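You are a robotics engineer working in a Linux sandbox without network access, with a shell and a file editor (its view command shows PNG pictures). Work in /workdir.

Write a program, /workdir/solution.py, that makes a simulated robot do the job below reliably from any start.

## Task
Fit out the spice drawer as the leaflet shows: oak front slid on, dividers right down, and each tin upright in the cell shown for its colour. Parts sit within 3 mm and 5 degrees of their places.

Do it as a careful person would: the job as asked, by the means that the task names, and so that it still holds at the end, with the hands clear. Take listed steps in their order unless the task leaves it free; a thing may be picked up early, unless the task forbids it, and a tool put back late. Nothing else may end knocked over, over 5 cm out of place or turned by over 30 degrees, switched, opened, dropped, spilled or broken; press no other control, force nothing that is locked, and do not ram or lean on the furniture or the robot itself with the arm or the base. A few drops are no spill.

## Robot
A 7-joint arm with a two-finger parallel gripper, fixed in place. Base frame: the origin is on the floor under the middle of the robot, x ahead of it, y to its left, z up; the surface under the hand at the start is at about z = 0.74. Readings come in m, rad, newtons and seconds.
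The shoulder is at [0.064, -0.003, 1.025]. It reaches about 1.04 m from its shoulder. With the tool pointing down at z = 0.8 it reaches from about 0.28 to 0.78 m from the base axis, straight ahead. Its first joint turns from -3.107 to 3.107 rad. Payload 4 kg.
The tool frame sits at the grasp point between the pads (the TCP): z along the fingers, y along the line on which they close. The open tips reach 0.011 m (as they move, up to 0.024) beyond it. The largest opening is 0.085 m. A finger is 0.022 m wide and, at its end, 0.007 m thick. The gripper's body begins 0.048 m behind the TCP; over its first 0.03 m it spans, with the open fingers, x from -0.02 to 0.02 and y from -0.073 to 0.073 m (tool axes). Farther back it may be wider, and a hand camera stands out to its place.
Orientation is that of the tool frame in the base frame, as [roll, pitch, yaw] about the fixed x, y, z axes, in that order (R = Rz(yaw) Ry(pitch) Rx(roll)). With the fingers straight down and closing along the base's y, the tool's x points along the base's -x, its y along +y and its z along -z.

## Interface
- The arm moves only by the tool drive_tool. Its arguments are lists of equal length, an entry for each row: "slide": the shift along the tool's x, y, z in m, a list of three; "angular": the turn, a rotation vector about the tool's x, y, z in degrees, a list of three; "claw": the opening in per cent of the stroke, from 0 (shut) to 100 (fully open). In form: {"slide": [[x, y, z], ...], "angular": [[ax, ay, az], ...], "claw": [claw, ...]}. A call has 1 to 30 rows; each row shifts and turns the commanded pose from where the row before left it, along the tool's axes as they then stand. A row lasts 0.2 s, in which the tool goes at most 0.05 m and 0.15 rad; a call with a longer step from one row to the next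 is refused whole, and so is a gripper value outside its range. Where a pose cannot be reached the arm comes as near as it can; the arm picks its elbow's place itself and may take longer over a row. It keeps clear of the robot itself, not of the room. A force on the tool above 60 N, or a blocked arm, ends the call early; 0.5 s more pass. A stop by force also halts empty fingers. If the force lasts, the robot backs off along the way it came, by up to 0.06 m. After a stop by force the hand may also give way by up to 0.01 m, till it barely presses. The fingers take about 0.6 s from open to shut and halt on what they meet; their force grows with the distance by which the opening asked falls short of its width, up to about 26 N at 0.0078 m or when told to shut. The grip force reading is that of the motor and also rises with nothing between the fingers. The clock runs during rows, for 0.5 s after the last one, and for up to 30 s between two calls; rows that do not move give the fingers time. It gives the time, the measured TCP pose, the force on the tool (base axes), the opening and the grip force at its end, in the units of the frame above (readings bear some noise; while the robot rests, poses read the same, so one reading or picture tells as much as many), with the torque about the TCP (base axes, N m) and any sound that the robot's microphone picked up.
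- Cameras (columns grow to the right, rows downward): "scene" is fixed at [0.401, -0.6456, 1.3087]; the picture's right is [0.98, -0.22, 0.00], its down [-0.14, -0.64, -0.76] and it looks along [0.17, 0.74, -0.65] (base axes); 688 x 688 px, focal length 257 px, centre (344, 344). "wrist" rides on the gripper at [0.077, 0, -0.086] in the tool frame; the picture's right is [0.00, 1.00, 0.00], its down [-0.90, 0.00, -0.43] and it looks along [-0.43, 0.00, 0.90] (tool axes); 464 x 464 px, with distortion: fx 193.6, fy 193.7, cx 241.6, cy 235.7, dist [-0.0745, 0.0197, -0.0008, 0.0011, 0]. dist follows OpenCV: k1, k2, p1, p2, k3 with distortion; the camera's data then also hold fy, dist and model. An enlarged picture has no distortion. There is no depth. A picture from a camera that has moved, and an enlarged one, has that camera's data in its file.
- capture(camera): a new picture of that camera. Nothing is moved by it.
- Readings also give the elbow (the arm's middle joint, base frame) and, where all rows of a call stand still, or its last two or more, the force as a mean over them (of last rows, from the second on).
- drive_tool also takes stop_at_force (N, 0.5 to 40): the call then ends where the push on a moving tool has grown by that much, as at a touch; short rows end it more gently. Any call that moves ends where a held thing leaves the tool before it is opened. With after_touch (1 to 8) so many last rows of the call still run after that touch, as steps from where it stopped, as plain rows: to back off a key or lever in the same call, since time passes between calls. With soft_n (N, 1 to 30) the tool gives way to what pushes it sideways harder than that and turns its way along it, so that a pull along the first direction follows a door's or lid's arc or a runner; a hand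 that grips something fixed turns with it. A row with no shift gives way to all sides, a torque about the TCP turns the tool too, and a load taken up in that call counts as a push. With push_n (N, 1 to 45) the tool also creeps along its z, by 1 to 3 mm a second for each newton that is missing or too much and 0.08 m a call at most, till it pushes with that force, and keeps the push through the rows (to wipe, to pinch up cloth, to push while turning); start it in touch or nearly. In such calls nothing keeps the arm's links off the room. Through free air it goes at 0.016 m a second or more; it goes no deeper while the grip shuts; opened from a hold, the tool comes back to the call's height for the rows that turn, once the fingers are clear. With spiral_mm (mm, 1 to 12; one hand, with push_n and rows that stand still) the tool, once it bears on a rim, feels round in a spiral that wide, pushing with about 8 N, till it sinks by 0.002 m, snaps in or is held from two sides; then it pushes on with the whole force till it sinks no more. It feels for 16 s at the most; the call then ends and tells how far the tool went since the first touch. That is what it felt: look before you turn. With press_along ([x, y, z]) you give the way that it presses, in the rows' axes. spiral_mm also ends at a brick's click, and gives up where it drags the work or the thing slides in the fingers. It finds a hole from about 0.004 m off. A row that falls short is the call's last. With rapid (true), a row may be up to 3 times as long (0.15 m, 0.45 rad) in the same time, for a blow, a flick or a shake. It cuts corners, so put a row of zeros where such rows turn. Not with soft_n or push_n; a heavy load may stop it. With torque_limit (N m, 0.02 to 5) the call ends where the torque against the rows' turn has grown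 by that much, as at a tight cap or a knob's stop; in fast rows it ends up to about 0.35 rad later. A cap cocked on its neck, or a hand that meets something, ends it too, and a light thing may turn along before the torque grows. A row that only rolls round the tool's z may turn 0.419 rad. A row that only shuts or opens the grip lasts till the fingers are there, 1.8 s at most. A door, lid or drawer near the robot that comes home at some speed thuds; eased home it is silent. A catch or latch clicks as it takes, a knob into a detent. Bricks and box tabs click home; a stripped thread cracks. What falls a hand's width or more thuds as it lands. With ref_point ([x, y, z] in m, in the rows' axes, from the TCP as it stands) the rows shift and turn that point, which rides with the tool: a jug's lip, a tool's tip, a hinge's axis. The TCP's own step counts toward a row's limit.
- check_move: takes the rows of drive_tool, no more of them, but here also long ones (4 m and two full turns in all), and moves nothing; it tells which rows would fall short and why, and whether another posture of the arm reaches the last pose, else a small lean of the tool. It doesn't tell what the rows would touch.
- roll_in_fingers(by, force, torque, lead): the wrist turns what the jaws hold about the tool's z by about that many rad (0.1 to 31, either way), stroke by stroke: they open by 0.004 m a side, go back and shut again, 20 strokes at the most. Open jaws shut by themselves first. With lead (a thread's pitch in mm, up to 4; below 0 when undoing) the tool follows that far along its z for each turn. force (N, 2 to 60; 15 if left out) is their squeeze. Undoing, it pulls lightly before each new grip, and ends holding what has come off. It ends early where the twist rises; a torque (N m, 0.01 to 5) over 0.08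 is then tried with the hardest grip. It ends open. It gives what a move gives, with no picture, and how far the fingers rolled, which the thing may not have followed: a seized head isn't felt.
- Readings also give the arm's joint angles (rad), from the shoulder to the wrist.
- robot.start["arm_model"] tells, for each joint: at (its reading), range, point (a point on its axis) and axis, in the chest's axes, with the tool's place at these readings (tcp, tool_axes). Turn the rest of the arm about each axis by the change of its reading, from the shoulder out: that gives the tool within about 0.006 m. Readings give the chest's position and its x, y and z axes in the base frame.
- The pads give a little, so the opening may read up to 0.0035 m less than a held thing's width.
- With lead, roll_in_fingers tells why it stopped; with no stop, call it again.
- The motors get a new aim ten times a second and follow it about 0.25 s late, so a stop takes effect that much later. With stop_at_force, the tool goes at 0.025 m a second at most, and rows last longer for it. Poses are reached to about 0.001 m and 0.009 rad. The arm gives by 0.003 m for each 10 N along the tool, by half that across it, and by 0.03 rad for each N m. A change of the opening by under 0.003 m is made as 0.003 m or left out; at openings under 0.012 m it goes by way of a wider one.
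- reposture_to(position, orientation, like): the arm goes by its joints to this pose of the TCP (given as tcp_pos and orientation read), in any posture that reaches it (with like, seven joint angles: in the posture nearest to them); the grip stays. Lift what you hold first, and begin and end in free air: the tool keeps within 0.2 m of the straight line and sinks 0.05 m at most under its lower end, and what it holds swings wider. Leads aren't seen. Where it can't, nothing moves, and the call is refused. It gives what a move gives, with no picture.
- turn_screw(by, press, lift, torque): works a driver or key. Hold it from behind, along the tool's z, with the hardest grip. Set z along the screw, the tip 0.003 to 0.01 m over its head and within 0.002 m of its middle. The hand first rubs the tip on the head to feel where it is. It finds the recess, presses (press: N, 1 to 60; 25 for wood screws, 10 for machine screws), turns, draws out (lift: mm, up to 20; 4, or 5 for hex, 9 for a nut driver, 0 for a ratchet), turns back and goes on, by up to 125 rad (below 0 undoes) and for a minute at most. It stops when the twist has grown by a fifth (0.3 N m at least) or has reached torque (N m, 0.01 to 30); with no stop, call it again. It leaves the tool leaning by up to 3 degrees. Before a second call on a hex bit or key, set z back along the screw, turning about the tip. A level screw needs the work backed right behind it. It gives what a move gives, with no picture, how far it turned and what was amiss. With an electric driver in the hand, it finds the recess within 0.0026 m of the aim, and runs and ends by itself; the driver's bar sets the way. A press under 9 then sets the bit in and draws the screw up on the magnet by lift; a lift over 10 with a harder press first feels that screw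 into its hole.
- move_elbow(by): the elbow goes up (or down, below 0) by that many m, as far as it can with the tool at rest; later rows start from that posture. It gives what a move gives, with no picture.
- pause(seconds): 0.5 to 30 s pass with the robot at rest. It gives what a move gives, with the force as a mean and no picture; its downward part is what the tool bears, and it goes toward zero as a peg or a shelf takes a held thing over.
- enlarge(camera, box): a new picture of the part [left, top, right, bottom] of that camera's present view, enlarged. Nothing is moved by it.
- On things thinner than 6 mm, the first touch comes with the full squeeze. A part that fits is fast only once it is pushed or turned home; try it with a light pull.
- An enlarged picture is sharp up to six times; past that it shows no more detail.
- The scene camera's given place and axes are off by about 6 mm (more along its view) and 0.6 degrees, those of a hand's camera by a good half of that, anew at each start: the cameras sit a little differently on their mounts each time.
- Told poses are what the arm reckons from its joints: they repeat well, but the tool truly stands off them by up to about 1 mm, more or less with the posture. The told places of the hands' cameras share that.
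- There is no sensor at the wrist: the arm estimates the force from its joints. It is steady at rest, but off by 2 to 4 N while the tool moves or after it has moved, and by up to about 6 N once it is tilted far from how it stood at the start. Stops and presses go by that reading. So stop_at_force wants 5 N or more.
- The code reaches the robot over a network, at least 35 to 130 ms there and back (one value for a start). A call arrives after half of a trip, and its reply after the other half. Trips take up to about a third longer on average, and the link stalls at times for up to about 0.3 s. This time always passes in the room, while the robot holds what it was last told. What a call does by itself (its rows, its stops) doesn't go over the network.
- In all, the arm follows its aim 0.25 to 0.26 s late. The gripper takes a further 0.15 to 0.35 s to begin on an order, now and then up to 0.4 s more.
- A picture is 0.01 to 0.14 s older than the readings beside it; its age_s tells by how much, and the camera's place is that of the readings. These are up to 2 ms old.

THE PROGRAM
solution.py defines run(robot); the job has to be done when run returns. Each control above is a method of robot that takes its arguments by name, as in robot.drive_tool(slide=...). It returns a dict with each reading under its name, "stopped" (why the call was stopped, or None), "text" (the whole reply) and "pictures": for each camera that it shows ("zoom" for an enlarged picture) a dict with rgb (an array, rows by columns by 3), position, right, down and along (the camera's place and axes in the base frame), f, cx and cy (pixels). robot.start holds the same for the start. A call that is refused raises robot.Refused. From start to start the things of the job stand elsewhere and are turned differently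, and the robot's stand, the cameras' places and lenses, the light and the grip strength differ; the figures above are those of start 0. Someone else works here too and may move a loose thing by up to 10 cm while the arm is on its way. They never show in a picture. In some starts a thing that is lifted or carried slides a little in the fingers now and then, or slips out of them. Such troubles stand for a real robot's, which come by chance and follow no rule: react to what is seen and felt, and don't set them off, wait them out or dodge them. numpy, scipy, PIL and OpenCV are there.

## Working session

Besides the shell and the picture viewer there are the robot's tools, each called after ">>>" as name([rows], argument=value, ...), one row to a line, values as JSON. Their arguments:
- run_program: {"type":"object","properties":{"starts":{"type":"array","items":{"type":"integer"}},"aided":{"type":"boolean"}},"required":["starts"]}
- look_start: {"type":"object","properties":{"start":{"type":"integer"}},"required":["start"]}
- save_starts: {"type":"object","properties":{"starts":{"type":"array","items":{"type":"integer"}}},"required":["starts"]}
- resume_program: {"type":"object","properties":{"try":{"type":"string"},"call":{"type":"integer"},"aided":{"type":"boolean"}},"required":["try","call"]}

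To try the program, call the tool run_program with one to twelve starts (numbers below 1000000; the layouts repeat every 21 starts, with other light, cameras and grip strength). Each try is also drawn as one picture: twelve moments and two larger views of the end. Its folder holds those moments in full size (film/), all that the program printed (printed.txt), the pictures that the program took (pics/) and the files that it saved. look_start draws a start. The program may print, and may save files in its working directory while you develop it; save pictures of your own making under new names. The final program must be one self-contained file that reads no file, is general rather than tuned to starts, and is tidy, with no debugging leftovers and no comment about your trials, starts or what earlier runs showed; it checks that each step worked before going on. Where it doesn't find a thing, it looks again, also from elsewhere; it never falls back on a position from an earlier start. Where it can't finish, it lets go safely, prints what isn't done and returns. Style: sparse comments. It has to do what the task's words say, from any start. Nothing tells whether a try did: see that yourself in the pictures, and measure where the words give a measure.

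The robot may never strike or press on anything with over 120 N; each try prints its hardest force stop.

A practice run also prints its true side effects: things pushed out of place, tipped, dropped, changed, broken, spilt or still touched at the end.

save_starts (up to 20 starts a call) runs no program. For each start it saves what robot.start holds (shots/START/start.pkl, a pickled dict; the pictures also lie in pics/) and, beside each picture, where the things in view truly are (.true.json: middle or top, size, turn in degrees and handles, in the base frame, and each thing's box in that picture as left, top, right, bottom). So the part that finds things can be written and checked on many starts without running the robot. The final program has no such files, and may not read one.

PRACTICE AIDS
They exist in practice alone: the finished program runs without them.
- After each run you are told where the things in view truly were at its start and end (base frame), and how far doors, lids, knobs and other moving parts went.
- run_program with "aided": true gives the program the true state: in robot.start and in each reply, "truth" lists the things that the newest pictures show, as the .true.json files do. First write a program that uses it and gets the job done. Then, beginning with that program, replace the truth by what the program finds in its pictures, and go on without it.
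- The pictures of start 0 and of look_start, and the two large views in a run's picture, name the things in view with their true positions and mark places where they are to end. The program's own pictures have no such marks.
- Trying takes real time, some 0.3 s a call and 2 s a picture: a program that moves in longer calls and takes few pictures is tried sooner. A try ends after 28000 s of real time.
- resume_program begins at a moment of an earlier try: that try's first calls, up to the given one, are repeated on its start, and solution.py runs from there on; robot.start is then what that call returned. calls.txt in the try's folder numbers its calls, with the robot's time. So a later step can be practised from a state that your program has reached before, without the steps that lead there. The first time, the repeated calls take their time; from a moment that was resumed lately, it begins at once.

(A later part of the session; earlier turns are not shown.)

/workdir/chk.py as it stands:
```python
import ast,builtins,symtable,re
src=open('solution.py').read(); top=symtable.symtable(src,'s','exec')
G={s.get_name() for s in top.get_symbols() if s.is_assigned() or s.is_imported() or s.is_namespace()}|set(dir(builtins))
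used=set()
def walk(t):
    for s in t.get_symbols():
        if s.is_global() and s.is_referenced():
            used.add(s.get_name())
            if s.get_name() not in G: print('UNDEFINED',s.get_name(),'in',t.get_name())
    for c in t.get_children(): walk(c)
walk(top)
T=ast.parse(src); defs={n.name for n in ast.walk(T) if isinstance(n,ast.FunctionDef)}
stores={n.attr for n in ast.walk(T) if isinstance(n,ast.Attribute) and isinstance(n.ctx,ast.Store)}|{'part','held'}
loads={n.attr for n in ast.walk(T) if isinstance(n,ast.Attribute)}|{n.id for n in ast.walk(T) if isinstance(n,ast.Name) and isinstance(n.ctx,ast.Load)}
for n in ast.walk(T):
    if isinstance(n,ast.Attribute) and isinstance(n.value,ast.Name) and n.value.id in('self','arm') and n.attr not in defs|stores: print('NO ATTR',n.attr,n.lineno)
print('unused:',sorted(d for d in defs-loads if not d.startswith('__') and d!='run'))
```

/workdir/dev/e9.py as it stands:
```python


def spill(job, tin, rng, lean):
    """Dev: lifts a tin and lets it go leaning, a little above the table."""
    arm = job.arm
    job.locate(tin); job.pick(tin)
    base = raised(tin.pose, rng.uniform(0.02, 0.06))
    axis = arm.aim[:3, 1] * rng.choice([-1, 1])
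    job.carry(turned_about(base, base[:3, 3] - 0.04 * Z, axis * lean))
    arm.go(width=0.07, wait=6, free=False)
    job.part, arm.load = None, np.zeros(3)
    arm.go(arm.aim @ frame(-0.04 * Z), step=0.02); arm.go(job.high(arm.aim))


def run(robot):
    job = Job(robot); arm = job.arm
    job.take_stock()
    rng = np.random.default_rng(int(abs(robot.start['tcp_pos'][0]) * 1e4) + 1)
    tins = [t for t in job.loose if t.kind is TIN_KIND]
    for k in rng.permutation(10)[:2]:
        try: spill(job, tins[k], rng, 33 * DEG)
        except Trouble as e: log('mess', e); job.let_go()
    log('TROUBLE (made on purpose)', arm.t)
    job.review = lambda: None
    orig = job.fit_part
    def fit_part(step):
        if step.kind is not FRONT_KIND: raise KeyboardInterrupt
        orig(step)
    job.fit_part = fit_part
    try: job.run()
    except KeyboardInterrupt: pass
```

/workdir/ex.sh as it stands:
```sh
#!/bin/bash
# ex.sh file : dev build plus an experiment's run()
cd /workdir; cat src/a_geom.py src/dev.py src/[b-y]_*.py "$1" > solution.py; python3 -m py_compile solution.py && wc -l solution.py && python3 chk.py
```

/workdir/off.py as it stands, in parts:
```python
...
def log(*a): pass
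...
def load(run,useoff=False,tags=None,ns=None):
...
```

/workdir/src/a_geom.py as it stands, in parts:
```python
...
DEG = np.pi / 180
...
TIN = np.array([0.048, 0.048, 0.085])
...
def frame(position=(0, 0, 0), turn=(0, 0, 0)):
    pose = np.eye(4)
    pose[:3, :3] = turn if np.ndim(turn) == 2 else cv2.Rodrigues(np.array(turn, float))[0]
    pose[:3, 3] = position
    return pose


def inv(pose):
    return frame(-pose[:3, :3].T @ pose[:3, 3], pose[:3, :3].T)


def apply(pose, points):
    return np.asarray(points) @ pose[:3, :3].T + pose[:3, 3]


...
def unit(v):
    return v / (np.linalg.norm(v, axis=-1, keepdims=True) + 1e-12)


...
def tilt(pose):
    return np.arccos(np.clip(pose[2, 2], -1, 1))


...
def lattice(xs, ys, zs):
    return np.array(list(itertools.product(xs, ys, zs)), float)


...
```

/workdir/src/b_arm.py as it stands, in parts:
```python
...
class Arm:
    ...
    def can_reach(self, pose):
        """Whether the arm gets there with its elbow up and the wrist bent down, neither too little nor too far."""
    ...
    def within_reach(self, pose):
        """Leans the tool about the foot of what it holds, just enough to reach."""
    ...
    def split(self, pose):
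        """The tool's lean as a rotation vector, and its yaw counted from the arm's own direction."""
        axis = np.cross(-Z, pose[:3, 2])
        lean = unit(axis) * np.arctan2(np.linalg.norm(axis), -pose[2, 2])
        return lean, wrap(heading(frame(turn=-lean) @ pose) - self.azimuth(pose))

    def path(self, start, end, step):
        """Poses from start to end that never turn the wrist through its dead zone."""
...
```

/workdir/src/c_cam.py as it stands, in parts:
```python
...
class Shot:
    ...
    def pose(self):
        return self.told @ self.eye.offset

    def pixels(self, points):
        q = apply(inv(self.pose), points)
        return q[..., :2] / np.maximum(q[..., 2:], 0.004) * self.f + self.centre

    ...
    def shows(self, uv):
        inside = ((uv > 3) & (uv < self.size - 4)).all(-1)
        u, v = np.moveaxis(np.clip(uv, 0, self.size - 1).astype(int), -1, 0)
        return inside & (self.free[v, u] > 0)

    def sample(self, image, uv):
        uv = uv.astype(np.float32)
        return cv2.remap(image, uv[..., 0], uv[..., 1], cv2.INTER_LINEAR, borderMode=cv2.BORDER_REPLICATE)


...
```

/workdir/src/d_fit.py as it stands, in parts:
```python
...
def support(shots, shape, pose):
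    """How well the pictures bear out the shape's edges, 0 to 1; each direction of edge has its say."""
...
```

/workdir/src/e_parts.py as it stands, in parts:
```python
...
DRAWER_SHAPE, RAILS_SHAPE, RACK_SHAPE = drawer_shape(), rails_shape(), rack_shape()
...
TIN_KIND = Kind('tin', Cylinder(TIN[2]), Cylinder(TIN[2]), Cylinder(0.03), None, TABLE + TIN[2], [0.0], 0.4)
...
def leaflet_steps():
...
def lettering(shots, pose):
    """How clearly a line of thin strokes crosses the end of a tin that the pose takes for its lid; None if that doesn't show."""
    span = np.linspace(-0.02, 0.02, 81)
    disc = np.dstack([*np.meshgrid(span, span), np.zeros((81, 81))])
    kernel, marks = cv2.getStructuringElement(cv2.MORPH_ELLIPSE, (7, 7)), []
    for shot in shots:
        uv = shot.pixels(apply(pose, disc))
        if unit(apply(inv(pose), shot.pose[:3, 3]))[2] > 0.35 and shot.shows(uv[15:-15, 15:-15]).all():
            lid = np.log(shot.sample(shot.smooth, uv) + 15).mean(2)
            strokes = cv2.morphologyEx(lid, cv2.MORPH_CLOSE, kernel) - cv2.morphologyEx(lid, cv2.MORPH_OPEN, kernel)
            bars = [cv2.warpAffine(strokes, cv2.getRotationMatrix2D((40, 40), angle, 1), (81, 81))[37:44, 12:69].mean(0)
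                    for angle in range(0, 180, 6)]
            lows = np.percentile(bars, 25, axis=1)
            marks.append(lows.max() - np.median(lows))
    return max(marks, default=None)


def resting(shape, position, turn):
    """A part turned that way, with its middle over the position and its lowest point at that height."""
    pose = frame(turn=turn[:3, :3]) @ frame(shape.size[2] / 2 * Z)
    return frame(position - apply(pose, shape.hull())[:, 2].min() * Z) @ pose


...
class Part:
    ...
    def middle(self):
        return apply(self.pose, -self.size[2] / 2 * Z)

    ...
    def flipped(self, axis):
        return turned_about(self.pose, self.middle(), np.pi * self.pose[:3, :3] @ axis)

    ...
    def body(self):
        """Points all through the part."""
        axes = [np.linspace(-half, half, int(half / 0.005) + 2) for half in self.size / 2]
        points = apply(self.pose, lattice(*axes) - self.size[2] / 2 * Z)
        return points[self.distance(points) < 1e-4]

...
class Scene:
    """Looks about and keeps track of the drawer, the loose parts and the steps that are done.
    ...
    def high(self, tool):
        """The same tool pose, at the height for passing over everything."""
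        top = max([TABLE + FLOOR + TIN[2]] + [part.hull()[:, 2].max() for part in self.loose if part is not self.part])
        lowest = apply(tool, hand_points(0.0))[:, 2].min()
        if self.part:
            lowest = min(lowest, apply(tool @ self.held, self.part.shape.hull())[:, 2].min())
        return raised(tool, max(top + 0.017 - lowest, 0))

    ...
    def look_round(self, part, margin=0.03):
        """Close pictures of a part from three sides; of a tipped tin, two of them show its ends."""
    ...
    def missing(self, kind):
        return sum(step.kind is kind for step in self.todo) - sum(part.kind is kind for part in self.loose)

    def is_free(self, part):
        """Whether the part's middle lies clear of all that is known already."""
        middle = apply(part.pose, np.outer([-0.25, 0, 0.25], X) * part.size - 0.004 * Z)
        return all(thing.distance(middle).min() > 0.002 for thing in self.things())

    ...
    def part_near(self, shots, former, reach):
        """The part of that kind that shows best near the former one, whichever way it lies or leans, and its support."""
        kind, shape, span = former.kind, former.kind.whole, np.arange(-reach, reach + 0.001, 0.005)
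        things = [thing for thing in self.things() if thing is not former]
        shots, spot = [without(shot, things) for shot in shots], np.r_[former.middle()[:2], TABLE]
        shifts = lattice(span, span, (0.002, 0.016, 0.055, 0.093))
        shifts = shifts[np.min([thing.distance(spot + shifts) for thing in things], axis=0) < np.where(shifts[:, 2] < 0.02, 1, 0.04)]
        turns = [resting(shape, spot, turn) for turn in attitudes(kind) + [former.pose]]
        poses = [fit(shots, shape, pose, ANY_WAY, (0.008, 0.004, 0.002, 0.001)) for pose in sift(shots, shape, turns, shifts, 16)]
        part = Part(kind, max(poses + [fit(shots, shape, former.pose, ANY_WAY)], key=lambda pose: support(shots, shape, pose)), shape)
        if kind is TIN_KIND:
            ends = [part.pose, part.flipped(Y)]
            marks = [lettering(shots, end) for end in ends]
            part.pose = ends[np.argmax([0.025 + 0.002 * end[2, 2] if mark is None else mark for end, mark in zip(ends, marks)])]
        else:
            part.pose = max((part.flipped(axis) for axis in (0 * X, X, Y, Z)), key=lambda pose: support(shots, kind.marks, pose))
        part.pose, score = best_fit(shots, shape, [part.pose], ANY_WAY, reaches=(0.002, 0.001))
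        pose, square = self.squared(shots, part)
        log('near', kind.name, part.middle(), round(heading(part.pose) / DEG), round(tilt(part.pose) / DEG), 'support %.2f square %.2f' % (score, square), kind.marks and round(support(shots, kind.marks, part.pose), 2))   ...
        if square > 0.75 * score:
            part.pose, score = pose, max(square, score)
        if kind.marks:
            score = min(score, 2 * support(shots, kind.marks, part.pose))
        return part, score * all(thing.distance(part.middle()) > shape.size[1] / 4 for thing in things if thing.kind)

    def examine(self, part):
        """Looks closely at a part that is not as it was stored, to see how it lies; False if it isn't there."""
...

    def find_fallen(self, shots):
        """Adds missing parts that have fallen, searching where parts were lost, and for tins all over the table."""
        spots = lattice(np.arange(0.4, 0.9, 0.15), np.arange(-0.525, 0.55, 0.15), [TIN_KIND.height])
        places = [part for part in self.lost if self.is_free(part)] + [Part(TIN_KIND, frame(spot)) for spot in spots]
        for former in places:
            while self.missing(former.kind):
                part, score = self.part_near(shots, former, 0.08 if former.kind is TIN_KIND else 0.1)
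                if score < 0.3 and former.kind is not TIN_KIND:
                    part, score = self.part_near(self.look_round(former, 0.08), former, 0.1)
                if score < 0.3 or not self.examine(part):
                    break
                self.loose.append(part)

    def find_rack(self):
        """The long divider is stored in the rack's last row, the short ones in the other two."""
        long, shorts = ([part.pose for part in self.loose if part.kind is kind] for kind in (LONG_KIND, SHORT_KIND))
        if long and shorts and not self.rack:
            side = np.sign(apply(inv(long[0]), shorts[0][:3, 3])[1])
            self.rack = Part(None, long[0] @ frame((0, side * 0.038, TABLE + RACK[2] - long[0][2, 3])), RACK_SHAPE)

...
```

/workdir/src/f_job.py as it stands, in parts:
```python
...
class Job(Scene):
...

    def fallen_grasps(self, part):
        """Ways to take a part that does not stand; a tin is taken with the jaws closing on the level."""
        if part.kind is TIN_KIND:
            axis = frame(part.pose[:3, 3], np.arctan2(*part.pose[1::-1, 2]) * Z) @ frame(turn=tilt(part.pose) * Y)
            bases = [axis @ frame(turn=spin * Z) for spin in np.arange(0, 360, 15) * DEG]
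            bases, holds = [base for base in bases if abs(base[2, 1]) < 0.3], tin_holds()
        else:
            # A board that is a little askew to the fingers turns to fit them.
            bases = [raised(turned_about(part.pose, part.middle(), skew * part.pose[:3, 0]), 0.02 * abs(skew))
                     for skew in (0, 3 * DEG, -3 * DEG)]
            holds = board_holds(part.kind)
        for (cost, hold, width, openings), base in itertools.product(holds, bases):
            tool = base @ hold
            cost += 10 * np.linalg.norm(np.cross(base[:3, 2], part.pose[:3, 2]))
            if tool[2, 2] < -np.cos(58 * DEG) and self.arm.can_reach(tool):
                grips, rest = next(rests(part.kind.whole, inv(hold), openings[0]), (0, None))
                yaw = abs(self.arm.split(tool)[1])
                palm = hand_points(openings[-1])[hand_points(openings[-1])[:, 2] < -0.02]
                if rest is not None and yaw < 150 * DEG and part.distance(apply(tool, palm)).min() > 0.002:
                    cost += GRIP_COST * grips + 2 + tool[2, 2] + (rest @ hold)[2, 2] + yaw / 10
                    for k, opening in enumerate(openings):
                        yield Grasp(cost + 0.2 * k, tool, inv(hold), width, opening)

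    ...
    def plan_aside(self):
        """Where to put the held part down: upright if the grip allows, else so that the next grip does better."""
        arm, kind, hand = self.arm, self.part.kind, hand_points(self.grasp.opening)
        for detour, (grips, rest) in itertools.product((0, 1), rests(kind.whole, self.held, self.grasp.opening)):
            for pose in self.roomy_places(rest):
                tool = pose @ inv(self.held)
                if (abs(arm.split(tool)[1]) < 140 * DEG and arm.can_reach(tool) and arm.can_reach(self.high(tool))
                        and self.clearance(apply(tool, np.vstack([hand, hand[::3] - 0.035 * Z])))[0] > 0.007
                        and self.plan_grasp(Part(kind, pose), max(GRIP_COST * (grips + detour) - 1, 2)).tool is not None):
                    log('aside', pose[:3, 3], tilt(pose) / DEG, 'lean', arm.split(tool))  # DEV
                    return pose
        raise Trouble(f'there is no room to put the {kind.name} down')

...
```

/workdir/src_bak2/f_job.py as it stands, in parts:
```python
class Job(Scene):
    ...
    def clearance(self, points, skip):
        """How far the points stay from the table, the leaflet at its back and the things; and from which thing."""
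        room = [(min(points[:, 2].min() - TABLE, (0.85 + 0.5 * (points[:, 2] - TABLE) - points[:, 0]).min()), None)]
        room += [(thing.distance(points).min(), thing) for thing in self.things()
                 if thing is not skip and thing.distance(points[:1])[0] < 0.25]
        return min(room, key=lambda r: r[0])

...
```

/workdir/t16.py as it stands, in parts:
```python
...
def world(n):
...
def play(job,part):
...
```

```bash
cd /workdir; cp -r src src_bak5; python3 - <<'E'
import re
p='src/e_parts.py'; s=open(p).read()
old=s[s.index('def resting(shape'):]
new='''def seam(shots, pose):
    """How clearly a dark line runs round a tin below the end that the pose takes for its lid."""
    out, depths, dips = TIN_KIND.whole.out, np.arange(0.013, 0.022, 0.00025), [0.0]
    for shot in shots:
        facing = out[out @ unit(apply(inv(pose), shot.pose[:3, 3])) > 0.4]
        uv = shot.pixels(apply(pose, facing[:, None] * TIN[0] / 2 - np.outer(depths, Z)))
        uv = uv[shot.shows(uv).all(1)]
        if len(uv) > 5:
            wall = np.log(shot.sample(shot.smooth, uv) + 15).mean(2)
            dips.append(np.median(np.minimum(wall[:, :-12], wall[:, 12:]) - wall[:, 6:-6], axis=0).max())
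    return max(dips)


'''+old
s=s.replace(old,new)
open(p,'w').write(s)
E
cat > t21.py <<'E'
from off import *
import sys
sc=Scene.__new__(Scene); sc.loose=[]; sc.done=[]; sc.drawer=sc.rack=sc.part=None
cases=[]
for lg in sorted(glob.glob('runs/*/log.txt')):
    run=os.path.dirname(lg); shots=[]
    if int(run[5:8])<15: continue
    for l in open(lg):
        if l.startswith('   shot'):
            shots=(shots+[int(l.split()[1])]) if 'round tin' in l else []
        elif l.startswith('near tin'):
            if len(shots)>=3:
                m=re.match(r'near tin \[(.*?)\] (\S+) (\S+) support (\S+) square (\S+)',l)
                if m: cases.append((run,shots[-3:],np.array(m[1].split(),float),int(m[3]),float(m[4]),float(m[5])))
            shots=[]
        elif l.startswith('closer'): shots=[]
print(len(cases))
def work(c):
    run,ns,mid,tl,su,sq=c
    S,_=load(run,True,ns=ns)
    if len(S)<3: return c,None
    f=Part(TIN_KIND,frame(np.r_[mid[:2],TIN_KIND.height]))
    sc.drawer=Part(None,frame((5,5,0)),DRAWER_SHAPE)
    part,score=sc.part_near(S,f,0.02)
    ends=[part.pose,part.flipped(Y)]
    return c,(part.pose,score,[lettering(S,e) for e in ends],[seam(S,e) for e in ends])
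from multiprocessing import Pool
with Pool(4) as P: R=P.map(work,cases)
pickle.dump(R,open('tins.pkl','wb'))
for c,r in R:
    if r: print(c[0][5:],c[1][0],np.round(c[2][:2],2),'tilt',c[3],'was %.2f'%c[4],'now %.2f'%r[1],round(tilt(r[0])/DEG),'let',[None if x is None else round(float(x),3) for x in r[2]],'seam',np.round(r[3],3))
E
nproc; OMP_NUM_THREADS=1 timeout 550 python3 t21.py | cut -c1-130
```

```text
2
31<string>:523: RuntimeWarning: Mean of empty slice.
numpy/_core/_methods.py:136: RuntimeWarning: invalid value encountered in divide
  ret = um.true_divide(
<string>:289: RuntimeWarning: invalid value encountered in cast
<string>:523: RuntimeWarning: Mean of empty slice.
numpy/_core/_methods.py:136: RuntimeWarning: invalid value encountered in divide
  ret = um.true_divide(
<string>:289: RuntimeWarning: invalid value encountered in cast
<string>:523: RuntimeWarning: Mean of empty slice.
numpy/_core/_methods.py:136: RuntimeWarning: invalid value encountered in divide
  ret = um.true_divide(
<string>:289: RuntimeWarning: invalid value encountered in cast
<string>:523: RuntimeWarning: Mean of empty slice.
numpy/_core/_methods.py:136: RuntimeWarning: invalid value encountered in divide
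  ret = um.true_divide(
<string>:289: RuntimeWarning: invalid value encountered in cast
multiprocessing.pool.RemoteTraceback: 
"""
Traceback (most recent call last):
  File "/workdir/t21.py", line 24, in work
    part,score=sc.part_near(S,f,0.02)
               ~~~~~~~~~~~~^^^^^^^^^^
  File "<string>", line 975, in part_near
  File "<string>", line 524, in sift
  File "<string>", line 290, in shows
IndexError: index -9223372036854775808 is out of bounds for axis 0 with size 464
"""

The above exception was the direct cause of the following exception:

Traceback (most recent call last):
  File "/workdir/t21.py", line 28, in <module>
    with Pool(4) as P: R=P.map(work,cases)
                         ~~~~~^^^^^^^^^^^^
IndexError: index -9223372036854775808 is out of bounds for axis 0 with size 464
```

```bash
cd /workdir; sed -i 's/np.where(shifts\[:, 2\] < 0.02, 1, 0.04)/np.where(shifts[:, 2] < 0.02, np.inf, 0.04)/' src/e_parts.py; sed -i 's/Pool(4)/Pool(2)/' t21.py; OMP_NUM_THREADS=1 timeout 550 python3 t21.py 2>&1 | cut -c1-130
```

```text
31
025_start13 49 [ 0.56 -0.48] tilt 91 was 0.54 now 0.53 90 let [None, 0.019] seam [0.    0.054]
025_start13 52 [ 0.4  -0.29] tilt 90 was 0.60 now 0.59 90 let [0.038, 0.005] seam [0.075 0.005]
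025_start13 55 [ 0.44 -0.18] tilt 0 was 0.62 now 0.62 0 let [0.259, None] seam [0.002 0.   ]
025_start16 24 [ 0.48 -0.43] tilt 89 was 0.62 now 0.62 90 let [0.142, 0.0] seam [0.003 0.   ]
025_start16 27 [ 0.44 -0.29] tilt 0 was 0.61 now 0.61 0 let [0.3, None] seam [0.002 0.   ]
028_start59 143 [0.66 0.41] tilt 89 was 0.53 now 0.53 90 let [None, 0.002] seam [0.051 0.   ]
028_start59 146 [ 0.47 -0.28] tilt 89 was 0.59 now 0.59 90 let [0.001, 0.001] seam [0.096 0.   ]
028_start59 163 [ 0.47 -0.28] tilt 89 was 0.59 now 0.59 90 let [0.007, 0.001] seam [0.101 0.   ]
028_start59 180 [ 0.47 -0.28] tilt 89 was 0.59 now 0.59 90 let [0.005, 0.001] seam [0.083 0.   ]
028_start59 183 [ 0.47 -0.32] tilt 180 was 0.61 now 0.61 0 let [0.022, None] seam [0. 0.]
028_start59 186 [ 0.43 -0.32] tilt 90 was 0.57 now 0.57 90 let [0.073, 0.001] seam [0.019 0.   ]
028_start59 189 [ 0.44 -0.34] tilt 0 was 0.64 now 0.64 0 let [0.025, None] seam [0. 0.]
028_start60 37 [ 0.43 -0.46] tilt 0 was 0.64 now 0.64 0 let [0.474, None] seam [0. 0.]
028_start74 118 [0.67 0.38] tilt 88 was 0.34 now 0.33 90 let [0.081, 0.002] seam [0.06 0.  ]
028_start74 127 [ 0.43 -0.36] tilt 89 was 0.38 now 0.38 89 let [0.121, 0.002] seam [0.089 0.   ]
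028_start74 141 [ 0.43 -0.35] tilt 91 was 0.31 now 0.31 91 let [0.113, 0.001] seam [0.084 0.   ]
028_start74 161 [ 0.61 -0.51] tilt 151 was 0.20 now 0.23 180 let [None, 0.002] seam [0. 0.]
028_start74 164 [ 0.86 -0.07] tilt 89 was 0.22 now 0.22 90 let [None, None] seam [0. 0.]
028_start74 167 [0.87 0.04] tilt 69 was 0.17 now 0.19 133 let [None, 0.001] seam [0. 0.]
028_start74 170 [0.86 0.16] tilt 162 was 0.18 now 0.22 90 let [None, None] seam [0.    0.001]
028_start74 181 [0.37 0.19] tilt 146 was 0.16 now 0.16 146 let [None, 0.002] seam [0.002 0.003]
028_start74 184 [ 0.56 -0.07] tilt 72 was 0.13 now 0.18 90 let [None, 0.0] seam [0.    0.001]
028_start74 207 [ 0.62 -0.51] tilt 77 was 0.23 now 0.21 152 let [None, 0.002] seam [0. 0.]
028_start74 210 [0.53 0.18] tilt 92 was 0.14 now 0.23 81 let [0.002, 0.001] seam [0.    0.003]
028_start74 213 [ 0.62 -0.53] tilt 165 was 0.21 now 0.20 116 let [None, 0.002] seam [0. 0.]
028_start74 216 [ 0.86 -0.07] tilt 114 was 0.20 now 0.20 106 let [None, 0.002] seam [0. 0.]
028_start74 219 [0.88 0.05] tilt 115 was 0.20 now 0.21 90 let [None, None] seam [0. 0.]
028_start74 222 [0.86 0.65] tilt 73 was 0.20 now 0.22 85 let [None, None] seam [0.002 0.   ]
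028_start74 233 [0.43 0.25] tilt 81 was 0.19 now 0.17 90 let [None, 0.007] seam [0. 0.]
028_start74 236 [ 0.86 -0.06] tilt 127 was 0.19 now 0.19 120 let [None, 0.006] seam [0. 0.]
028_start74 239 [0.86 0.64] tilt 58 was 0.19 now 0.22 90 let [None, None] seam [0.001 0.   ]
```

```bash
cd /workdir; python3 - <<'E'
p='src/e_parts.py'; s=open(p).read()
s=s.replace("facing = out[out @ unit(apply(inv(pose), shot.pose[:3, 3])) > 0.4]","facing = out[out @ unit(apply(inv(pose), shot.pose[:3, 3])) > 0.28]")
s=s.replace('''"""How clearly a line of thin strokes crosses the end of a tin that the pose takes for its lid; None if that doesn't show."""''',
 '''"""How clearly a line of thin strokes crosses the end of a tin that the pose takes for its lid; faintly, if that is hidden."""''')
s=s.replace("return max(marks, default=None)","return max(marks, default=0.012)")
s=s.replace('''            ends = [part.pose, part.flipped(Y)]
            marks = [lettering(shots, end) for end in ends]
            part.pose = ends[np.argmax([0.025 + 0.002 * end[2, 2] if mark is None else mark for end, mark in zip(ends, marks)])]
''','''            part.pose = max((part.pose, part.flipped(Y)),
                            key=lambda end: lettering(shots, end) + seam(shots, end) + 0.004 * end[:3, 2] @ former.pose[:3, 2])
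''')
s=s.replace('''        if square > 0.75 * score:
            part.pose, score = pose, max(square, score)
        if kind.marks:
            score = min(score, 2 * support(shots, kind.marks, part.pose))
''','''        if square > 0.75 * score:
            part.pose, score = pose, max(square, score)
        if kind is TIN_KIND:
            score = max(square, 0.8 * score) + min(lettering(shots, part.pose) + seam(shots, part.pose), 0.1)
        else:
            score = min(score, 2 * support(shots, kind.marks, part.pose))
''')
a=s.index("    def find_fallen"); b=s.index("    def find_rack")
s=s[:a]+'''    def find_fallen(self, shots):
        """Adds missing parts that have fallen, searching where parts were lost, and for tins all over the table."""
        for former in self.lost:
            if self.missing(former.kind) and self.is_free(former):
                part, score = self.part_near(shots, former, 0.1)
                if score < 0.3:
                    part, score = self.part_near(self.look_round(former, 0.08), former, 0.1)
                if score > 0.25 and self.examine(part):
                    self.loose.append(part)
        if self.missing(TIN_KIND):
            spots = lattice(np.arange(0.35, 0.85, 0.15), np.arange(-0.525, 0.55, 0.15), [TIN_KIND.height])
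            found = sorted((self.part_near(shots, Part(TIN_KIND, frame(spot)), 0.08) for spot in spots), key=lambda f: -f[1])
            for part, score in found[:6]:
                if self.missing(TIN_KIND) and score > 0.15 and self.is_free(part) and self.examine(part):
                    self.loose.append(part)

'''+s[b:]
open(p,'w').write(s)

p='src/f_job.py'; s=open(p).read()
s=s.replace("""            if tool[2, 2] < -np.cos(58 * DEG) and self.arm.can_reach(tool):
                grips, rest""","""            if tool[2, 2] < -np.cos(58 * DEG) and self.can_get_to(tool):
                grips, rest""")
s=s.replace("""abs(arm.split(tool)[1]) < 140 * DEG and arm.can_reach(tool) and arm.can_reach(self.high(tool))""","""abs(arm.split(tool)[1]) < 140 * DEG and self.can_get_to(tool)""")
s=s.replace('''    def fallen_grasps(self, part):''','''    def can_get_to(self, tool):
        """Whether the arm reaches the pose, and also the way there from above."""
        before = tool @ frame(-0.06 * Z)
        return self.arm.can_reach(tool) and self.arm.can_reach(before) and self.arm.can_reach(self.high(before))

    def fallen_grasps(self, part):''')
open(p,'w').write(s)
E
cat t16.py | head -60
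```

```text
from off import *
import off
off.near_truth=lambda *a:''
KN={'oak drawer front':FRONT_KIND,'long divider':LONG_KIND,'short divider':SHORT_KIND}
def world(n):
    st=pickle.load(open(f'shots/{n}/start.pkl','rb')); st['stopped']=None
    job=Job(types.SimpleNamespace(start=st))
    T=truth(n); 
    for t in T:
        kind=KN.get(t['name'],TIN_KIND if t['name'].endswith(' tin') or 'tin' in t['name'] else None)
        c=np.array(t['centre'])
        if kind: job.loose.append(Part(kind,frame(c+kind.whole.size[2]/2*Z,(t['yaw']+90*(kind is FRONT_KIND))*DEG*Z)))
    long=[p for p in job.loose if p.kind is LONG_KIND][0]
    ys=[p.pose[1,3] for p in job.loose]
    job.drawer=Part(None,frame((0.568,DY[n],0.798),-np.pi/2*Z),DRAWER_SHAPE); job.find_rack()
    return job
DY={}
for n in range(20):
    L=[t for t in truth(n) if t['name']=='long divider'][0]; DY[n]=round((L['centre'][1]-0.04+0.01)/0.05)*0.05-0.01
def play(job,part):
    out=''
    for k in range(5):
        g=job.plan_grasp(part)
        if g.tool is None: return out+' NOGRASP'
        if not part.tipped(): return out+' ok%.1f'%g.cost
        if g.cost%5>3.5 or g.blocker: out+=' (blk %s)'%(g.blocker and (g.blocker.kind.name if g.blocker.kind else 'fix'))
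        job.part,job.held,job.grasp=part,g.held,g; job.arm.aim=job.high(g.tool)
        try: part.pose=job.plan_aside()
        except Trouble: return out+' w%.0f c%.1f NOROOM'%(g.width*1e3,g.cost)
        finally: job.part=None
        out+=' w%.0f c%.1f>'%(g.width*1e3,g.cost)
    return out+' LOOP'
if __name__=='__main__':
  for n in map(int,sys.argv[1:]):
    job=world(n); print(n,'tins',sum(p.kind is TIN_KIND for p in job.loose),'drawer',DY[n],'rack',job.rack.pose[:2,3])
    for kind,cases in ((FRONT_KIND,[(0,-1,0),(0,1,0)]),(LONG_KIND,[(0,1,0.018)]),(SHORT_KIND,[(0,1,0.018)])):
        part=[p for p in job.loose if p.kind is kind][0]; home=part.pose
        if kind is SHORT_KIND: job.loose=[p for p in job.loose if p is part or p.kind is TIN_KIND]
        if kind is LONG_KIND: job.loose=[p for p in job.loose if p.kind is not FRONT_KIND]; job.done=job.todo[:1]
        for _,side,z in cases:
            t0=time.time()
            dx=-side*0.055*home[:2,1] if kind is FRONT_KIND else 0*home[:2,1]
            part.pose=resting(kind.whole,np.r_[home[:2,3]+dx,TABLE+z],home@frame(turn=side*np.pi/2*X))
            print('   ',kind.name,side,part.middle(),play(job,part),'%.0fs'%(time.time()-t0),flush=True)
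        part.pose=home
    tin=[p for p in job.loose if p.kind is TIN_KIND][-2]; job.loose=[p for p in job.loose if p.kind is TIN_KIND]; tin.pose=resting(TIN_KIND.whole,np.r_[tin.pose[:2,3],TABLE],frame(turn=0.3*Z)@frame(turn=-np.pi/2*Y)); print('    tin',tin.middle(),play(job,tin))
    tin.pose=resting(TIN_KIND.whole,np.r_[tin.pose[:2,3],TABLE],frame(turn=np.pi*Y)); print('    tin',tin.middle(),play(job,tin))
```

```bash
cd /workdir; python3 - <<'E'
p='src/f_job.py'; s=open(p).read()
s=s.replace("""        return self.arm.can_reach(tool) and self.arm.can_reach(before) and self.arm.can_reach(self.high(before))""",
"""        return all(map(self.arm.can_reach, (tool, self.arm.within_reach(before), self.arm.within_reach(self.high(before)))))""")
open(p,'w').write(s)
E
cat > t22.py <<'E'
from t16 import *
rng=np.random.default_rng(int(sys.argv[1]))
for trial in range(int(sys.argv[2])):
    n=int(rng.integers(20)); job=world(n)
    job.loose=[p for p in job.loose if p.kind is TIN_KIND]; job.done,job.todo=job.todo[:6],job.todo[6:]
    job.loose=[job.loose[k] for k in rng.permutation(len(job.loose))[:rng.integers(1,11)]]
    tin=job.loose[0]; home=tin.pose[:2,3].copy()
    for _ in range(100):
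        tin.pose=resting(TIN_KIND.whole,np.r_[home+rng.uniform(-.1,.1,2),TABLE],frame(turn=rng.uniform(0,6.3)*Z)@frame(turn=np.pi/2*Y))
        if job.clearance(tin.body()+0.003*Z,tin)[0]>0: break
    t0=time.time(); print(n,len(job.loose),tin.middle(),play(job,tin),'%.0fs'%(time.time()-t0),flush=True)
E
(OMP_NUM_THREADS=1 timeout 500 python3 t22.py 1 25 > o1.txt 2>&1 &) ; OMP_NUM_THREADS=1 timeout 500 python3 t22.py 2 25 > o2.txt 2>&1; sleep 5; cat o1.txt o2.txt
```

```text
9 3 [ 0.5858 -0.4181  0.764 ]  w48 c5.6> w48 c1.5> ok0.0 8s
16 2 [ 0.4728 -0.5964  0.764 ]  w48 c0.9> ok0.0 4s
9 3 [0.6753 0.2036 0.764 ]  w48 c5.6> w48 c1.5> ok0.0 8s
10 8 [ 0.5576 -0.438   0.764 ]  w48 c6.3> w48 c1.6> ok0.0 30s
17 1 [0.7314 0.1773 0.764 ]  w48 c1.7> ok0.0 5s
13 5 [ 0.6008 -0.6156  0.764 ]  w48 c6.2> w48 c1.3> ok0.0 12s
5 2 [0.6284 0.2059 0.764 ]  w48 c0.9> ok0.0 4s
11 7 [0.5703 0.5133 0.764 ]  w48 c5.5> w48 c1.7> ok0.0 10s
15 2 [ 0.6993 -0.0788  0.764 ]  w48 c1.7> ok0.0 5s
11 2 [0.7915 0.3444 0.764 ]  w48 c5.7> w48 c1.4> ok0.0 27s
8 2 [0.6082 0.139  0.764 ]  w48 c1.3> ok0.0 4s
5 2 [0.3356 0.0058 0.764 ]  w48 c1.0> ok0.0 4s
2 8 [0.6684 0.3475 0.764 ]  w48 c1.2> ok0.0 5s
7 6 [0.577 0.128 0.764]  w48 c5.6> w48 c1.3> ok0.0 20s
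15 2 [ 0.6897 -0.0334  0.764 ]  w48 c2.1> ok0.0 4s
18 6 [ 0.6278 -0.3759  0.764 ]  w48 c5.5> w48 c1.4> ok0.0 11s
19 6 [0.5437 0.3358 0.764 ]  w48 c1.1> ok0.0 4s
4 4 [ 0.4934 -0.3776  0.764 ]  w48 c1.3> ok0.0 4s
0 3 [0.4345 0.1854 0.764 ]  w48 c1.0> ok0.0 3s
17 1 [0.6963 0.1458 0.764 ]  (blk fix) w48 c5.5> ok0.0 3s
10 8 [0.4685 0.0463 0.764 ]  w48 c6.6> w48 c1.6> ok0.0 13s
16 9 [ 0.421  -0.5255  0.764 ]  w48 c1.0> ok0.0 5s
1 7 [ 0.3775 -0.2488  0.764 ]  w48 c1.3> ok0.0 4s
13 7 [ 0.4304 -0.6041  0.764 ]  w48 c1.1> ok0.0 5s
8 6 [0.7237 0.2954 0.764 ]  w48 c0.9> ok0.0 4s
9 3 [0.3811 0.1947 0.764 ]  w48 c1.3> ok0.0 4s
11 2 [0.4154 0.2592 0.764 ]  w48 c0.9> ok0.0 3s
15 4 [0.5361 0.0147 0.764 ]  w48 c5.6> w48 c1.3> ok0.0 10s
1 6 [ 0.3483 -0.3262  0.764 ]  w48 c1.0> ok0.0 5s
19 5 [0.6935 0.2601 0.764 ]  w48 c5.5> w48 c1.0> ok0.0 13s
0 4 [ 0.6017 -0.4936  0.764 ]  w48 c1.4> ok0.0 5s
19 10 [0.7009 0.1648 0.764 ]  w48 c6.3> w48 c0.9> ok0.0 16s
19 10 [0.6072 0.2131 0.764 ]  w48 c5.8> w48 c1.3> ok0.0 14s
17 9 [0.3705 0.1717 0.764 ]  w48 c1.3> ok0.0 6s
19 5 [ 0.7276 -0.1492  0.764 ]  w48 c1.0> ok0.0 5s
5 4 [0.7123 0.1923 0.764 ]  w48 c5.8> w48 c1.4> ok0.0 11s
13 4 [ 0.5995 -0.5651  0.764 ]  w48 c1.2> ok0.0 5s
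19 1 [0.5557 0.3364 0.764 ]  w48 c1.0> ok0.0 4s
9 1 [ 0.4779 -0.2904  0.764 ]  w48 c5.6> w48 c1.5> ok0.0 8s
19 8 [0.4297 0.2865 0.764 ]  w48 c5.6> w48 c1.5> ok0.0 10s
13 7 [ 0.6863 -0.3394  0.764 ]  w48 c2.0> ok0.1 6s
12 6 [ 0.6696 -0.5019  0.764 ]  (blk tin) w48 c4.8> ok0.0 5s
8 8 [ 0.3721 -0.0751  0.764 ]  w48 c1.0> ok0.0 4s
1 10 [0.6097 0.346  0.764 ]  w48 c5.6> w48 c1.6> ok0.0 13s
6 7 [ 0.5474 -0.4096  0.764 ]  w48 c5.5> w48 c2.0> ok0.0 18s
16 2 [0.4321 0.0143 0.764 ]  w48 c1.1> ok0.0 3s
```

```bash
cd /workdir; cat > t23.py <<'E'
from off import *
sc=Scene.__new__(Scene); sc.part=None
steps=leaflet_steps(); sc.done,sc.todo=steps[:6],steps[6:]
sc.drawer=Part(None,frame((0.5655,0.089,0.798),-np.pi/2*Z),DRAWER_SHAPE)
sc.rack=Part(None,frame((0.716,0.121,0.758),87*DEG*Z),RACK_SHAPE)
sc.loose=[Part(TIN_KIND,frame((x,y,0.825))) for x,y in [(0.4655,-0.2547),(0.6112,0.2859),(0.5876,-0.2262),(0.7141,0.4515),(0.4353,-0.0326),(0.4335,0.3183),(0.5103,0.4109),(0.7165,0.3173),(0.6017,-0.1195)]]
S,_=load('runs/028_start74',True,ns=list(range(144,152)))
t0=time.time()
spots = lattice(np.arange(0.35, 0.85, 0.15), np.arange(-0.525, 0.55, 0.15), [TIN_KIND.height])
found = sorted((sc.part_near(S, Part(TIN_KIND, frame(spot)), 0.08) for spot in spots), key=lambda f: -f[1])
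print(time.time()-t0)
for p,s in found[:10]: print(p.middle(),round(tilt(p.pose)/DEG),round(s,2),round(lettering(S,p.pose),3),round(seam(S,p.pose),3))
E
timeout 550 python3 t23.py
```

```text
63.68294954299927
[ 0.3311 -0.4879  0.7916] 77 0.35 0.012 0.0
[ 0.8663 -0.0551  0.7966] 125 0.32 0.012 0.013
[ 0.4339 -0.355   0.764 ] 90 0.29 0.009 0.002
[ 0.4339 -0.355   0.764 ] 90 0.29 0.008 0.002
[ 0.6109 -0.5234  0.7857] 16 0.29 0.038 0.0
[0.8317 0.1653 0.7876] 71 0.28 0.012 0.0
[0.2995 0.3589 0.7956] 62 0.28 0.012 0.0
[ 0.6782 -0.0004  0.782 ] 90 0.26 0.012 0.027
[ 0.5671 -0.5981  0.7932] 30 0.26 0.009 0.0
[0.5383 0.1986 0.782 ] 90 0.25 0.012 0.0
```

```bash
cd /workdir; ./ex.sh dev/e9.py
```

```text
1631 solution.py
unused: []
```

>>> run_program(starts=[59,74,60,2])

```text
start 59: the program ran to its end; ended at 483 s after 210 calls; force stops 0; side effects: none; picture: runs/029_start59/film.png
truly, at the start (base frame, m): oak drawer front middle [0.788, -0.27, 0.786], turned 13.0 degrees; long divider middle [0.748, 0.019, 0.767], turned -87.0 degrees; short divider middle [0.676, -0.061, 0.767], turned -87.0 degrees; short divider middle [0.668, 0.091, 0.767], turned -87.0 degrees; short divider middle [0.714, -0.059, 0.767], turned -87.0 degrees; short divider middle [0.706, 0.093, 0.767], turned -87.0 degrees; cinnamon tin middle [0.611, 0.341, 0.782], turned -94.0 degrees; paprika tin middle [0.432, 0.162, 0.782], turned -107.0 degrees; turmeric tin middle [0.524, -0.385, 0.782], turned -91.0 degrees; thyme tin middle [0.674, 0.239, 0.782], turned -85.0 degrees; cloves tin middle [0.447, 0.283, 0.782], turned -65.0 degrees; ginger tin middle [0.695, -0.244, 0.782], turned -114.0 degrees; poppy seeds tin middle [0.717, 0.319, 0.782], turned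 -141.0 degrees; mace tin middle [0.608, 0.235, 0.782], turned -90.0 degrees; nutmeg tin middle [0.679, -0.328, 0.782], turned -101.0 degrees; juniper tin middle [0.606, -0.249, 0.782], turned -44.0 degrees
truly, at the end (base frame, m): oak drawer front middle [0.568, -0.176, 0.787], turned -90.0 degrees; long divider middle [0.748, 0.019, 0.767], turned -87.0 degrees; short divider middle [0.676, -0.061, 0.767], turned -87.0 degrees; short divider middle [0.668, 0.091, 0.767], turned -87.0 degrees; short divider middle [0.714, -0.059, 0.767], turned -87.0 degrees; short divider middle [0.706, 0.093, 0.767], turned -87.0 degrees; cinnamon tin middle [0.611, 0.341, 0.782], turned -94.0 degrees; paprika tin middle [0.432, 0.162, 0.782], turned -107.0 degrees; turmeric tin middle [0.524, -0.385, 0.782], turned -91.0 degrees; thyme tin middle [0.674, 0.239, 0.782], turned -85.0 degrees; cloves tin middle [0.506, -0.285, 0.782], turned -174.0 degrees; ginger tin middle [0.695, -0.244, 0.782], turned -114.0 degrees; poppy seeds tin middle [0.717, 0.319, 0.782], turned -141.0 degrees; mace tin middle [0.608, 0.235, 0.782], turned -90.0 degrees; nutmeg tin middle [0.69, -0.335, 0.782], turned -75.0 degrees; juniper tin middle [0.606, -0.249, 0.782], turned -44.0 degrees

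start 74: the program ran to its end; ended at 329 s after 155 calls; force stops 0; side effects: none; picture: runs/029_start74/film.png
truly, at the start (base frame, m): oak drawer front middle [0.736, -0.18, 0.786], turned -29.0 degrees; long divider middle [0.755, 0.119, 0.767], turned -93.0 degrees; short divider middle [0.675, 0.047, 0.767], turned -93.0 degrees; short divider middle [0.683, 0.199, 0.767], turned -93.0 degrees; short divider middle [0.713, 0.045, 0.767], turned -93.0 degrees; short divider middle [0.721, 0.197, 0.767], turned -93.0 degrees; cinnamon tin middle [0.628, 0.447, 0.782], turned -123.0 degrees; paprika tin middle [0.434, 0.32, 0.782], turned -112.0 degrees; turmeric tin middle [0.466, -0.254, 0.782], turned -113.0 degrees; thyme tin middle [0.718, 0.318, 0.782], turned -45.0 degrees; cloves tin middle [0.512, 0.412, 0.782], turned -22.0 degrees; ginger tin middle [0.634, -0.135, 0.782], turned -137.0 degrees; poppy seeds tin middle [0.715, 0.453, 0.782], turned -136.0 degrees; mace tin middle [0.612, 0.287, 0.782], turned -91.0 degrees; nutmeg tin middle [0.588, -0.226, 0.782], turned -47.0 degrees; juniper tin middle [0.435, -0.033, 0.782], turned -20.0 degrees
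truly, at the end (base frame, m): oak drawer front middle [0.567, -0.077, 0.787], turned -90.0 degrees; long divider middle [0.755, 0.119, 0.767], turned -93.0 degrees; short divider middle [0.675, 0.047, 0.767], turned -93.0 degrees; short divider middle [0.683, 0.199, 0.767], turned -93.0 degrees; short divider middle [0.713, 0.045, 0.767], turned -93.0 degrees; short divider middle [0.721, 0.197, 0.767], turned -93.0 degrees; paprika tin middle [0.434, 0.32, 0.782], turned -112.0 degrees; turmeric tin middle [0.466, -0.254, 0.782], turned -113.0 degrees; thyme tin middle [0.718, 0.318, 0.782], turned -45.0 degrees; cloves tin middle [0.519, 0.429, 0.782], turned -50.0 degrees; ginger tin middle [0.634, -0.135, 0.782], turned -137.0 degrees; poppy seeds tin middle [0.715, 0.453, 0.782], turned -136.0 degrees; nutmeg tin middle [0.588, -0.226, 0.782], turned -47.0 degrees; juniper tin middle [0.434, -0.355, 0.782], turned -59.0 degrees; spice drawer box middle [0.567, 0.086, 0.769], turned -90.0 degrees; slotted divider stand middle [0.717, 0.121, 0.749], turned -93.0 degrees

start 60: the program ran to its end; ended at 346 s after 149 calls; force stops 0; side effects: none; picture: runs/029_start60/film.png
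truly, at the start (base frame, m): oak drawer front middle [0.764, -0.351, 0.786], turned -11.0 degrees; long divider middle [0.787, -0.088, 0.767], turned -96.0 degrees; short divider middle [0.703, -0.156, 0.767], turned -96.0 degrees; short divider middle [0.719, -0.005, 0.767], turned -96.0 degrees; short divider middle [0.741, -0.16, 0.767], turned -96.0 degrees; short divider middle [0.757, -0.008, 0.767], turned -96.0 degrees; cinnamon tin middle [0.62, 0.241, 0.782], turned -112.0 degrees; paprika tin middle [0.521, 0.114, 0.782], turned -87.0 degrees; turmeric tin middle [0.53, -0.419, 0.782], turned -95.0 degrees; thyme tin middle [0.687, 0.159, 0.782], turned -76.0 degrees; cloves tin middle [0.47, 0.229, 0.782], turned -85.0 degrees; ginger tin middle [0.666, -0.355, 0.782], turned -50.0 degrees; poppy seeds tin middle [0.756, 0.249, 0.782], turned 3.0 degrees; mace tin middle [0.61, 0.104, 0.782], turned -93.0 degrees; nutmeg tin middle [0.55, -0.332, 0.782], turned -54.0 degrees; juniper tin middle [0.422, -0.328, 0.782], turned 141.0 degrees
truly, at the end (base frame, m): oak drawer front middle [0.569, -0.277, 0.787], turned -90.0 degrees; long divider middle [0.787, -0.088, 0.767], turned -96.0 degrees; short divider middle [0.703, -0.156, 0.767], turned -96.0 degrees; short divider middle [0.741, -0.16, 0.767], turned -96.0 degrees; short divider middle [0.757, -0.008, 0.767], turned -96.0 degrees; paprika tin middle [0.521, 0.114, 0.782], turned -87.0 degrees; turmeric tin middle [0.53, -0.419, 0.782], turned -95.0 degrees; cloves tin middle [0.47, 0.229, 0.782], turned -85.0 degrees; ginger tin middle [0.436, -0.46, 0.782], turned -147.0 degrees; poppy seeds tin middle [0.756, 0.249, 0.782], turned 3.0 degrees; nutmeg tin middle [0.543, -0.34, 0.782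], turned -27.0 degrees; juniper tin middle [0.422, -0.328, 0.782], turned 141.0 degrees; spice drawer box middle [0.569, -0.114, 0.769], turned -90.0 degrees; slotted divider stand middle [0.749, -0.084, 0.749], turned -96.0 degrees; small scone ring middle [0.488, -0.73, 0.757], turned 90.0 degrees

start 2: the program ran to its end; ended at 315 s after 137 calls; force stops 0; side effects: none; picture: runs/029_start2/film.png
truly, at the start (base frame, m): oak drawer front middle [0.775, -0.306, 0.786], turned 9.0 degrees; long divider middle [0.788, -0.021, 0.767], turned -90.0 degrees; short divider middle [0.712, -0.097, 0.767], turned -90.0 degrees; short divider middle [0.712, 0.055, 0.767], turned -90.0 degrees; short divider middle [0.75, -0.097, 0.767], turned -90.0 degrees; short divider middle [0.75, 0.055, 0.767], turned -90.0 degrees; cinnamon tin middle [0.649, 0.264, 0.782], turned 63.0 degrees; paprika tin middle [0.508, 0.16, 0.782], turned -129.0 degrees; turmeric tin middle [0.479, -0.436, 0.782], turned -60.0 degrees; thyme tin middle [0.728, 0.168, 0.782], turned -81.0 degrees; cloves tin middle [0.419, 0.277, 0.782], turned -52.0 degrees; ginger tin middle [0.664, -0.307, 0.782], turned -153.0 degrees; poppy seeds tin middle [0.745, 0.242, 0.782], turned -81.0 degrees; mace tin middle [0.609, 0.178, 0.782], turned -102.0 degrees; nutmeg tin middle [0.539, -0.304, 0.782], turned -74.0 degrees; juniper tin middle [0.45, -0.283, 0.782], turned -80.0 degrees
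truly, at the end (base frame, m): oak drawer front middle [0.569, -0.227, 0.787], turned -90.0 degrees; long divider middle [0.788, -0.021, 0.767], turned -90.0 degrees; short divider middle [0.712, -0.097, 0.767], turned -90.0 degrees; short divider middle [0.712, 0.055, 0.767], turned -90.0 degrees; short divider middle [0.75, -0.097, 0.767], turned -90.0 degrees; short divider middle [0.75, 0.055, 0.767], turned -90.0 degrees; cinnamon tin middle [0.649, 0.264, 0.782], turned 63.0 degrees; paprika tin middle [0.498, 0.147, 0.782], turned -142.0 degrees; turmeric tin middle [0.479, -0.436, 0.782], turned -60.0 degrees; thyme tin middle [0.728, 0.168, 0.782], turned -81.0 degrees; cloves tin middle [0.419, 0.277, 0.782], turned -52.0 degrees; ginger tin middle [0.664, -0.307, 0.782], turned -153.0 degrees; poppy seeds tin middle [0.745, 0.242, 0.782], turned -81.0 degrees; mace tin middle [0.609, 0.178, 0.782], turned -102.0 degrees; nutmeg tin middle [0.525, -0.294, 0.782], turned -41.0 degrees; juniper tin middle [0.448, -0.283, 0.782], turned -80.0 degrees
```

```bash
cd /workdir; for r in runs/029_*; do echo $r; awk '/on purpose/{f=1} f' $r/log.txt | grep '^near\|TROUBLE\|^aside\|^grasp tin\|^mess' | cut -c1-120; done
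```

```text
runs/029_start2
TROUBLE (made on purpose) 123.5
near short divider [0.7511 0.0547 0.7666] 90 2 support 0.43 square 0.31 0.3
near short divider [0.751  0.0545 0.7666] 90 2 support 0.34 square 0.27 0.16
runs/029_start59
TROUBLE (made on purpose) 195.1
near tin [0.4133 0.3241 0.7639] -55 89 support 0.31 square 0.32 None
near tin [0.413  0.3247 0.7632] 128 88 support 0.36 square 0.31 None
grasp tin 0.98 [0.4014 0.3411 0.7718] yaw 127 lean [-35.93  -27.094   0.   ] 0.048 0.078 pad [ -7.837   0.    -22.163]
aside [ 0.505 -0.285  0.825] 0.0 lean (array([ 0.2033, -0.7586,  0.    ]), np.float64(0.843249671360518))
near tin [ 0.5058 -0.2841  0.7819] 0 0 support 0.64 square 0.61 None
runs/029_start60
TROUBLE (made on purpose) 98.9
near tin [ 0.6041 -0.3318  0.7639] 135 90 support 0.56 square 0.56 None
near tin [ 0.6043 -0.332   0.7643] -44 90 support 0.56 square 0.53 None
grasp tin 5.74 [ 0.6231 -0.3491  0.7751] yaw -42 lean [-0. -0.  0.] 0.048 0.078 pad [ 11.083   0.    -68.   ]
aside [ 0.3982 -0.4737  0.764 ] 90.0 lean (array([-0.,  0.,  0.]), np.float64(0.3832792753840568))
near tin [ 0.4338 -0.4965  0.7636] 159 89 support 0.63 square 0.59 None
grasp tin 1.31 [ 0.4162 -0.4889  0.7725] yaw -41 lean [ -7.908 -39.185   0.   ] 0.048 0.078 pad [  8.793   0.    -23.253
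aside [ 0.435 -0.46   0.825] 0.0 lean (array([ 0.6479, -0.6479,  0.    ]), np.float64(-1.4540662230743515))
near tin [ 0.4355 -0.4608  0.7835] 0 0 support 0.62 square 0.60 None
runs/029_start74
TROUBLE (made on purpose) 189.2
```

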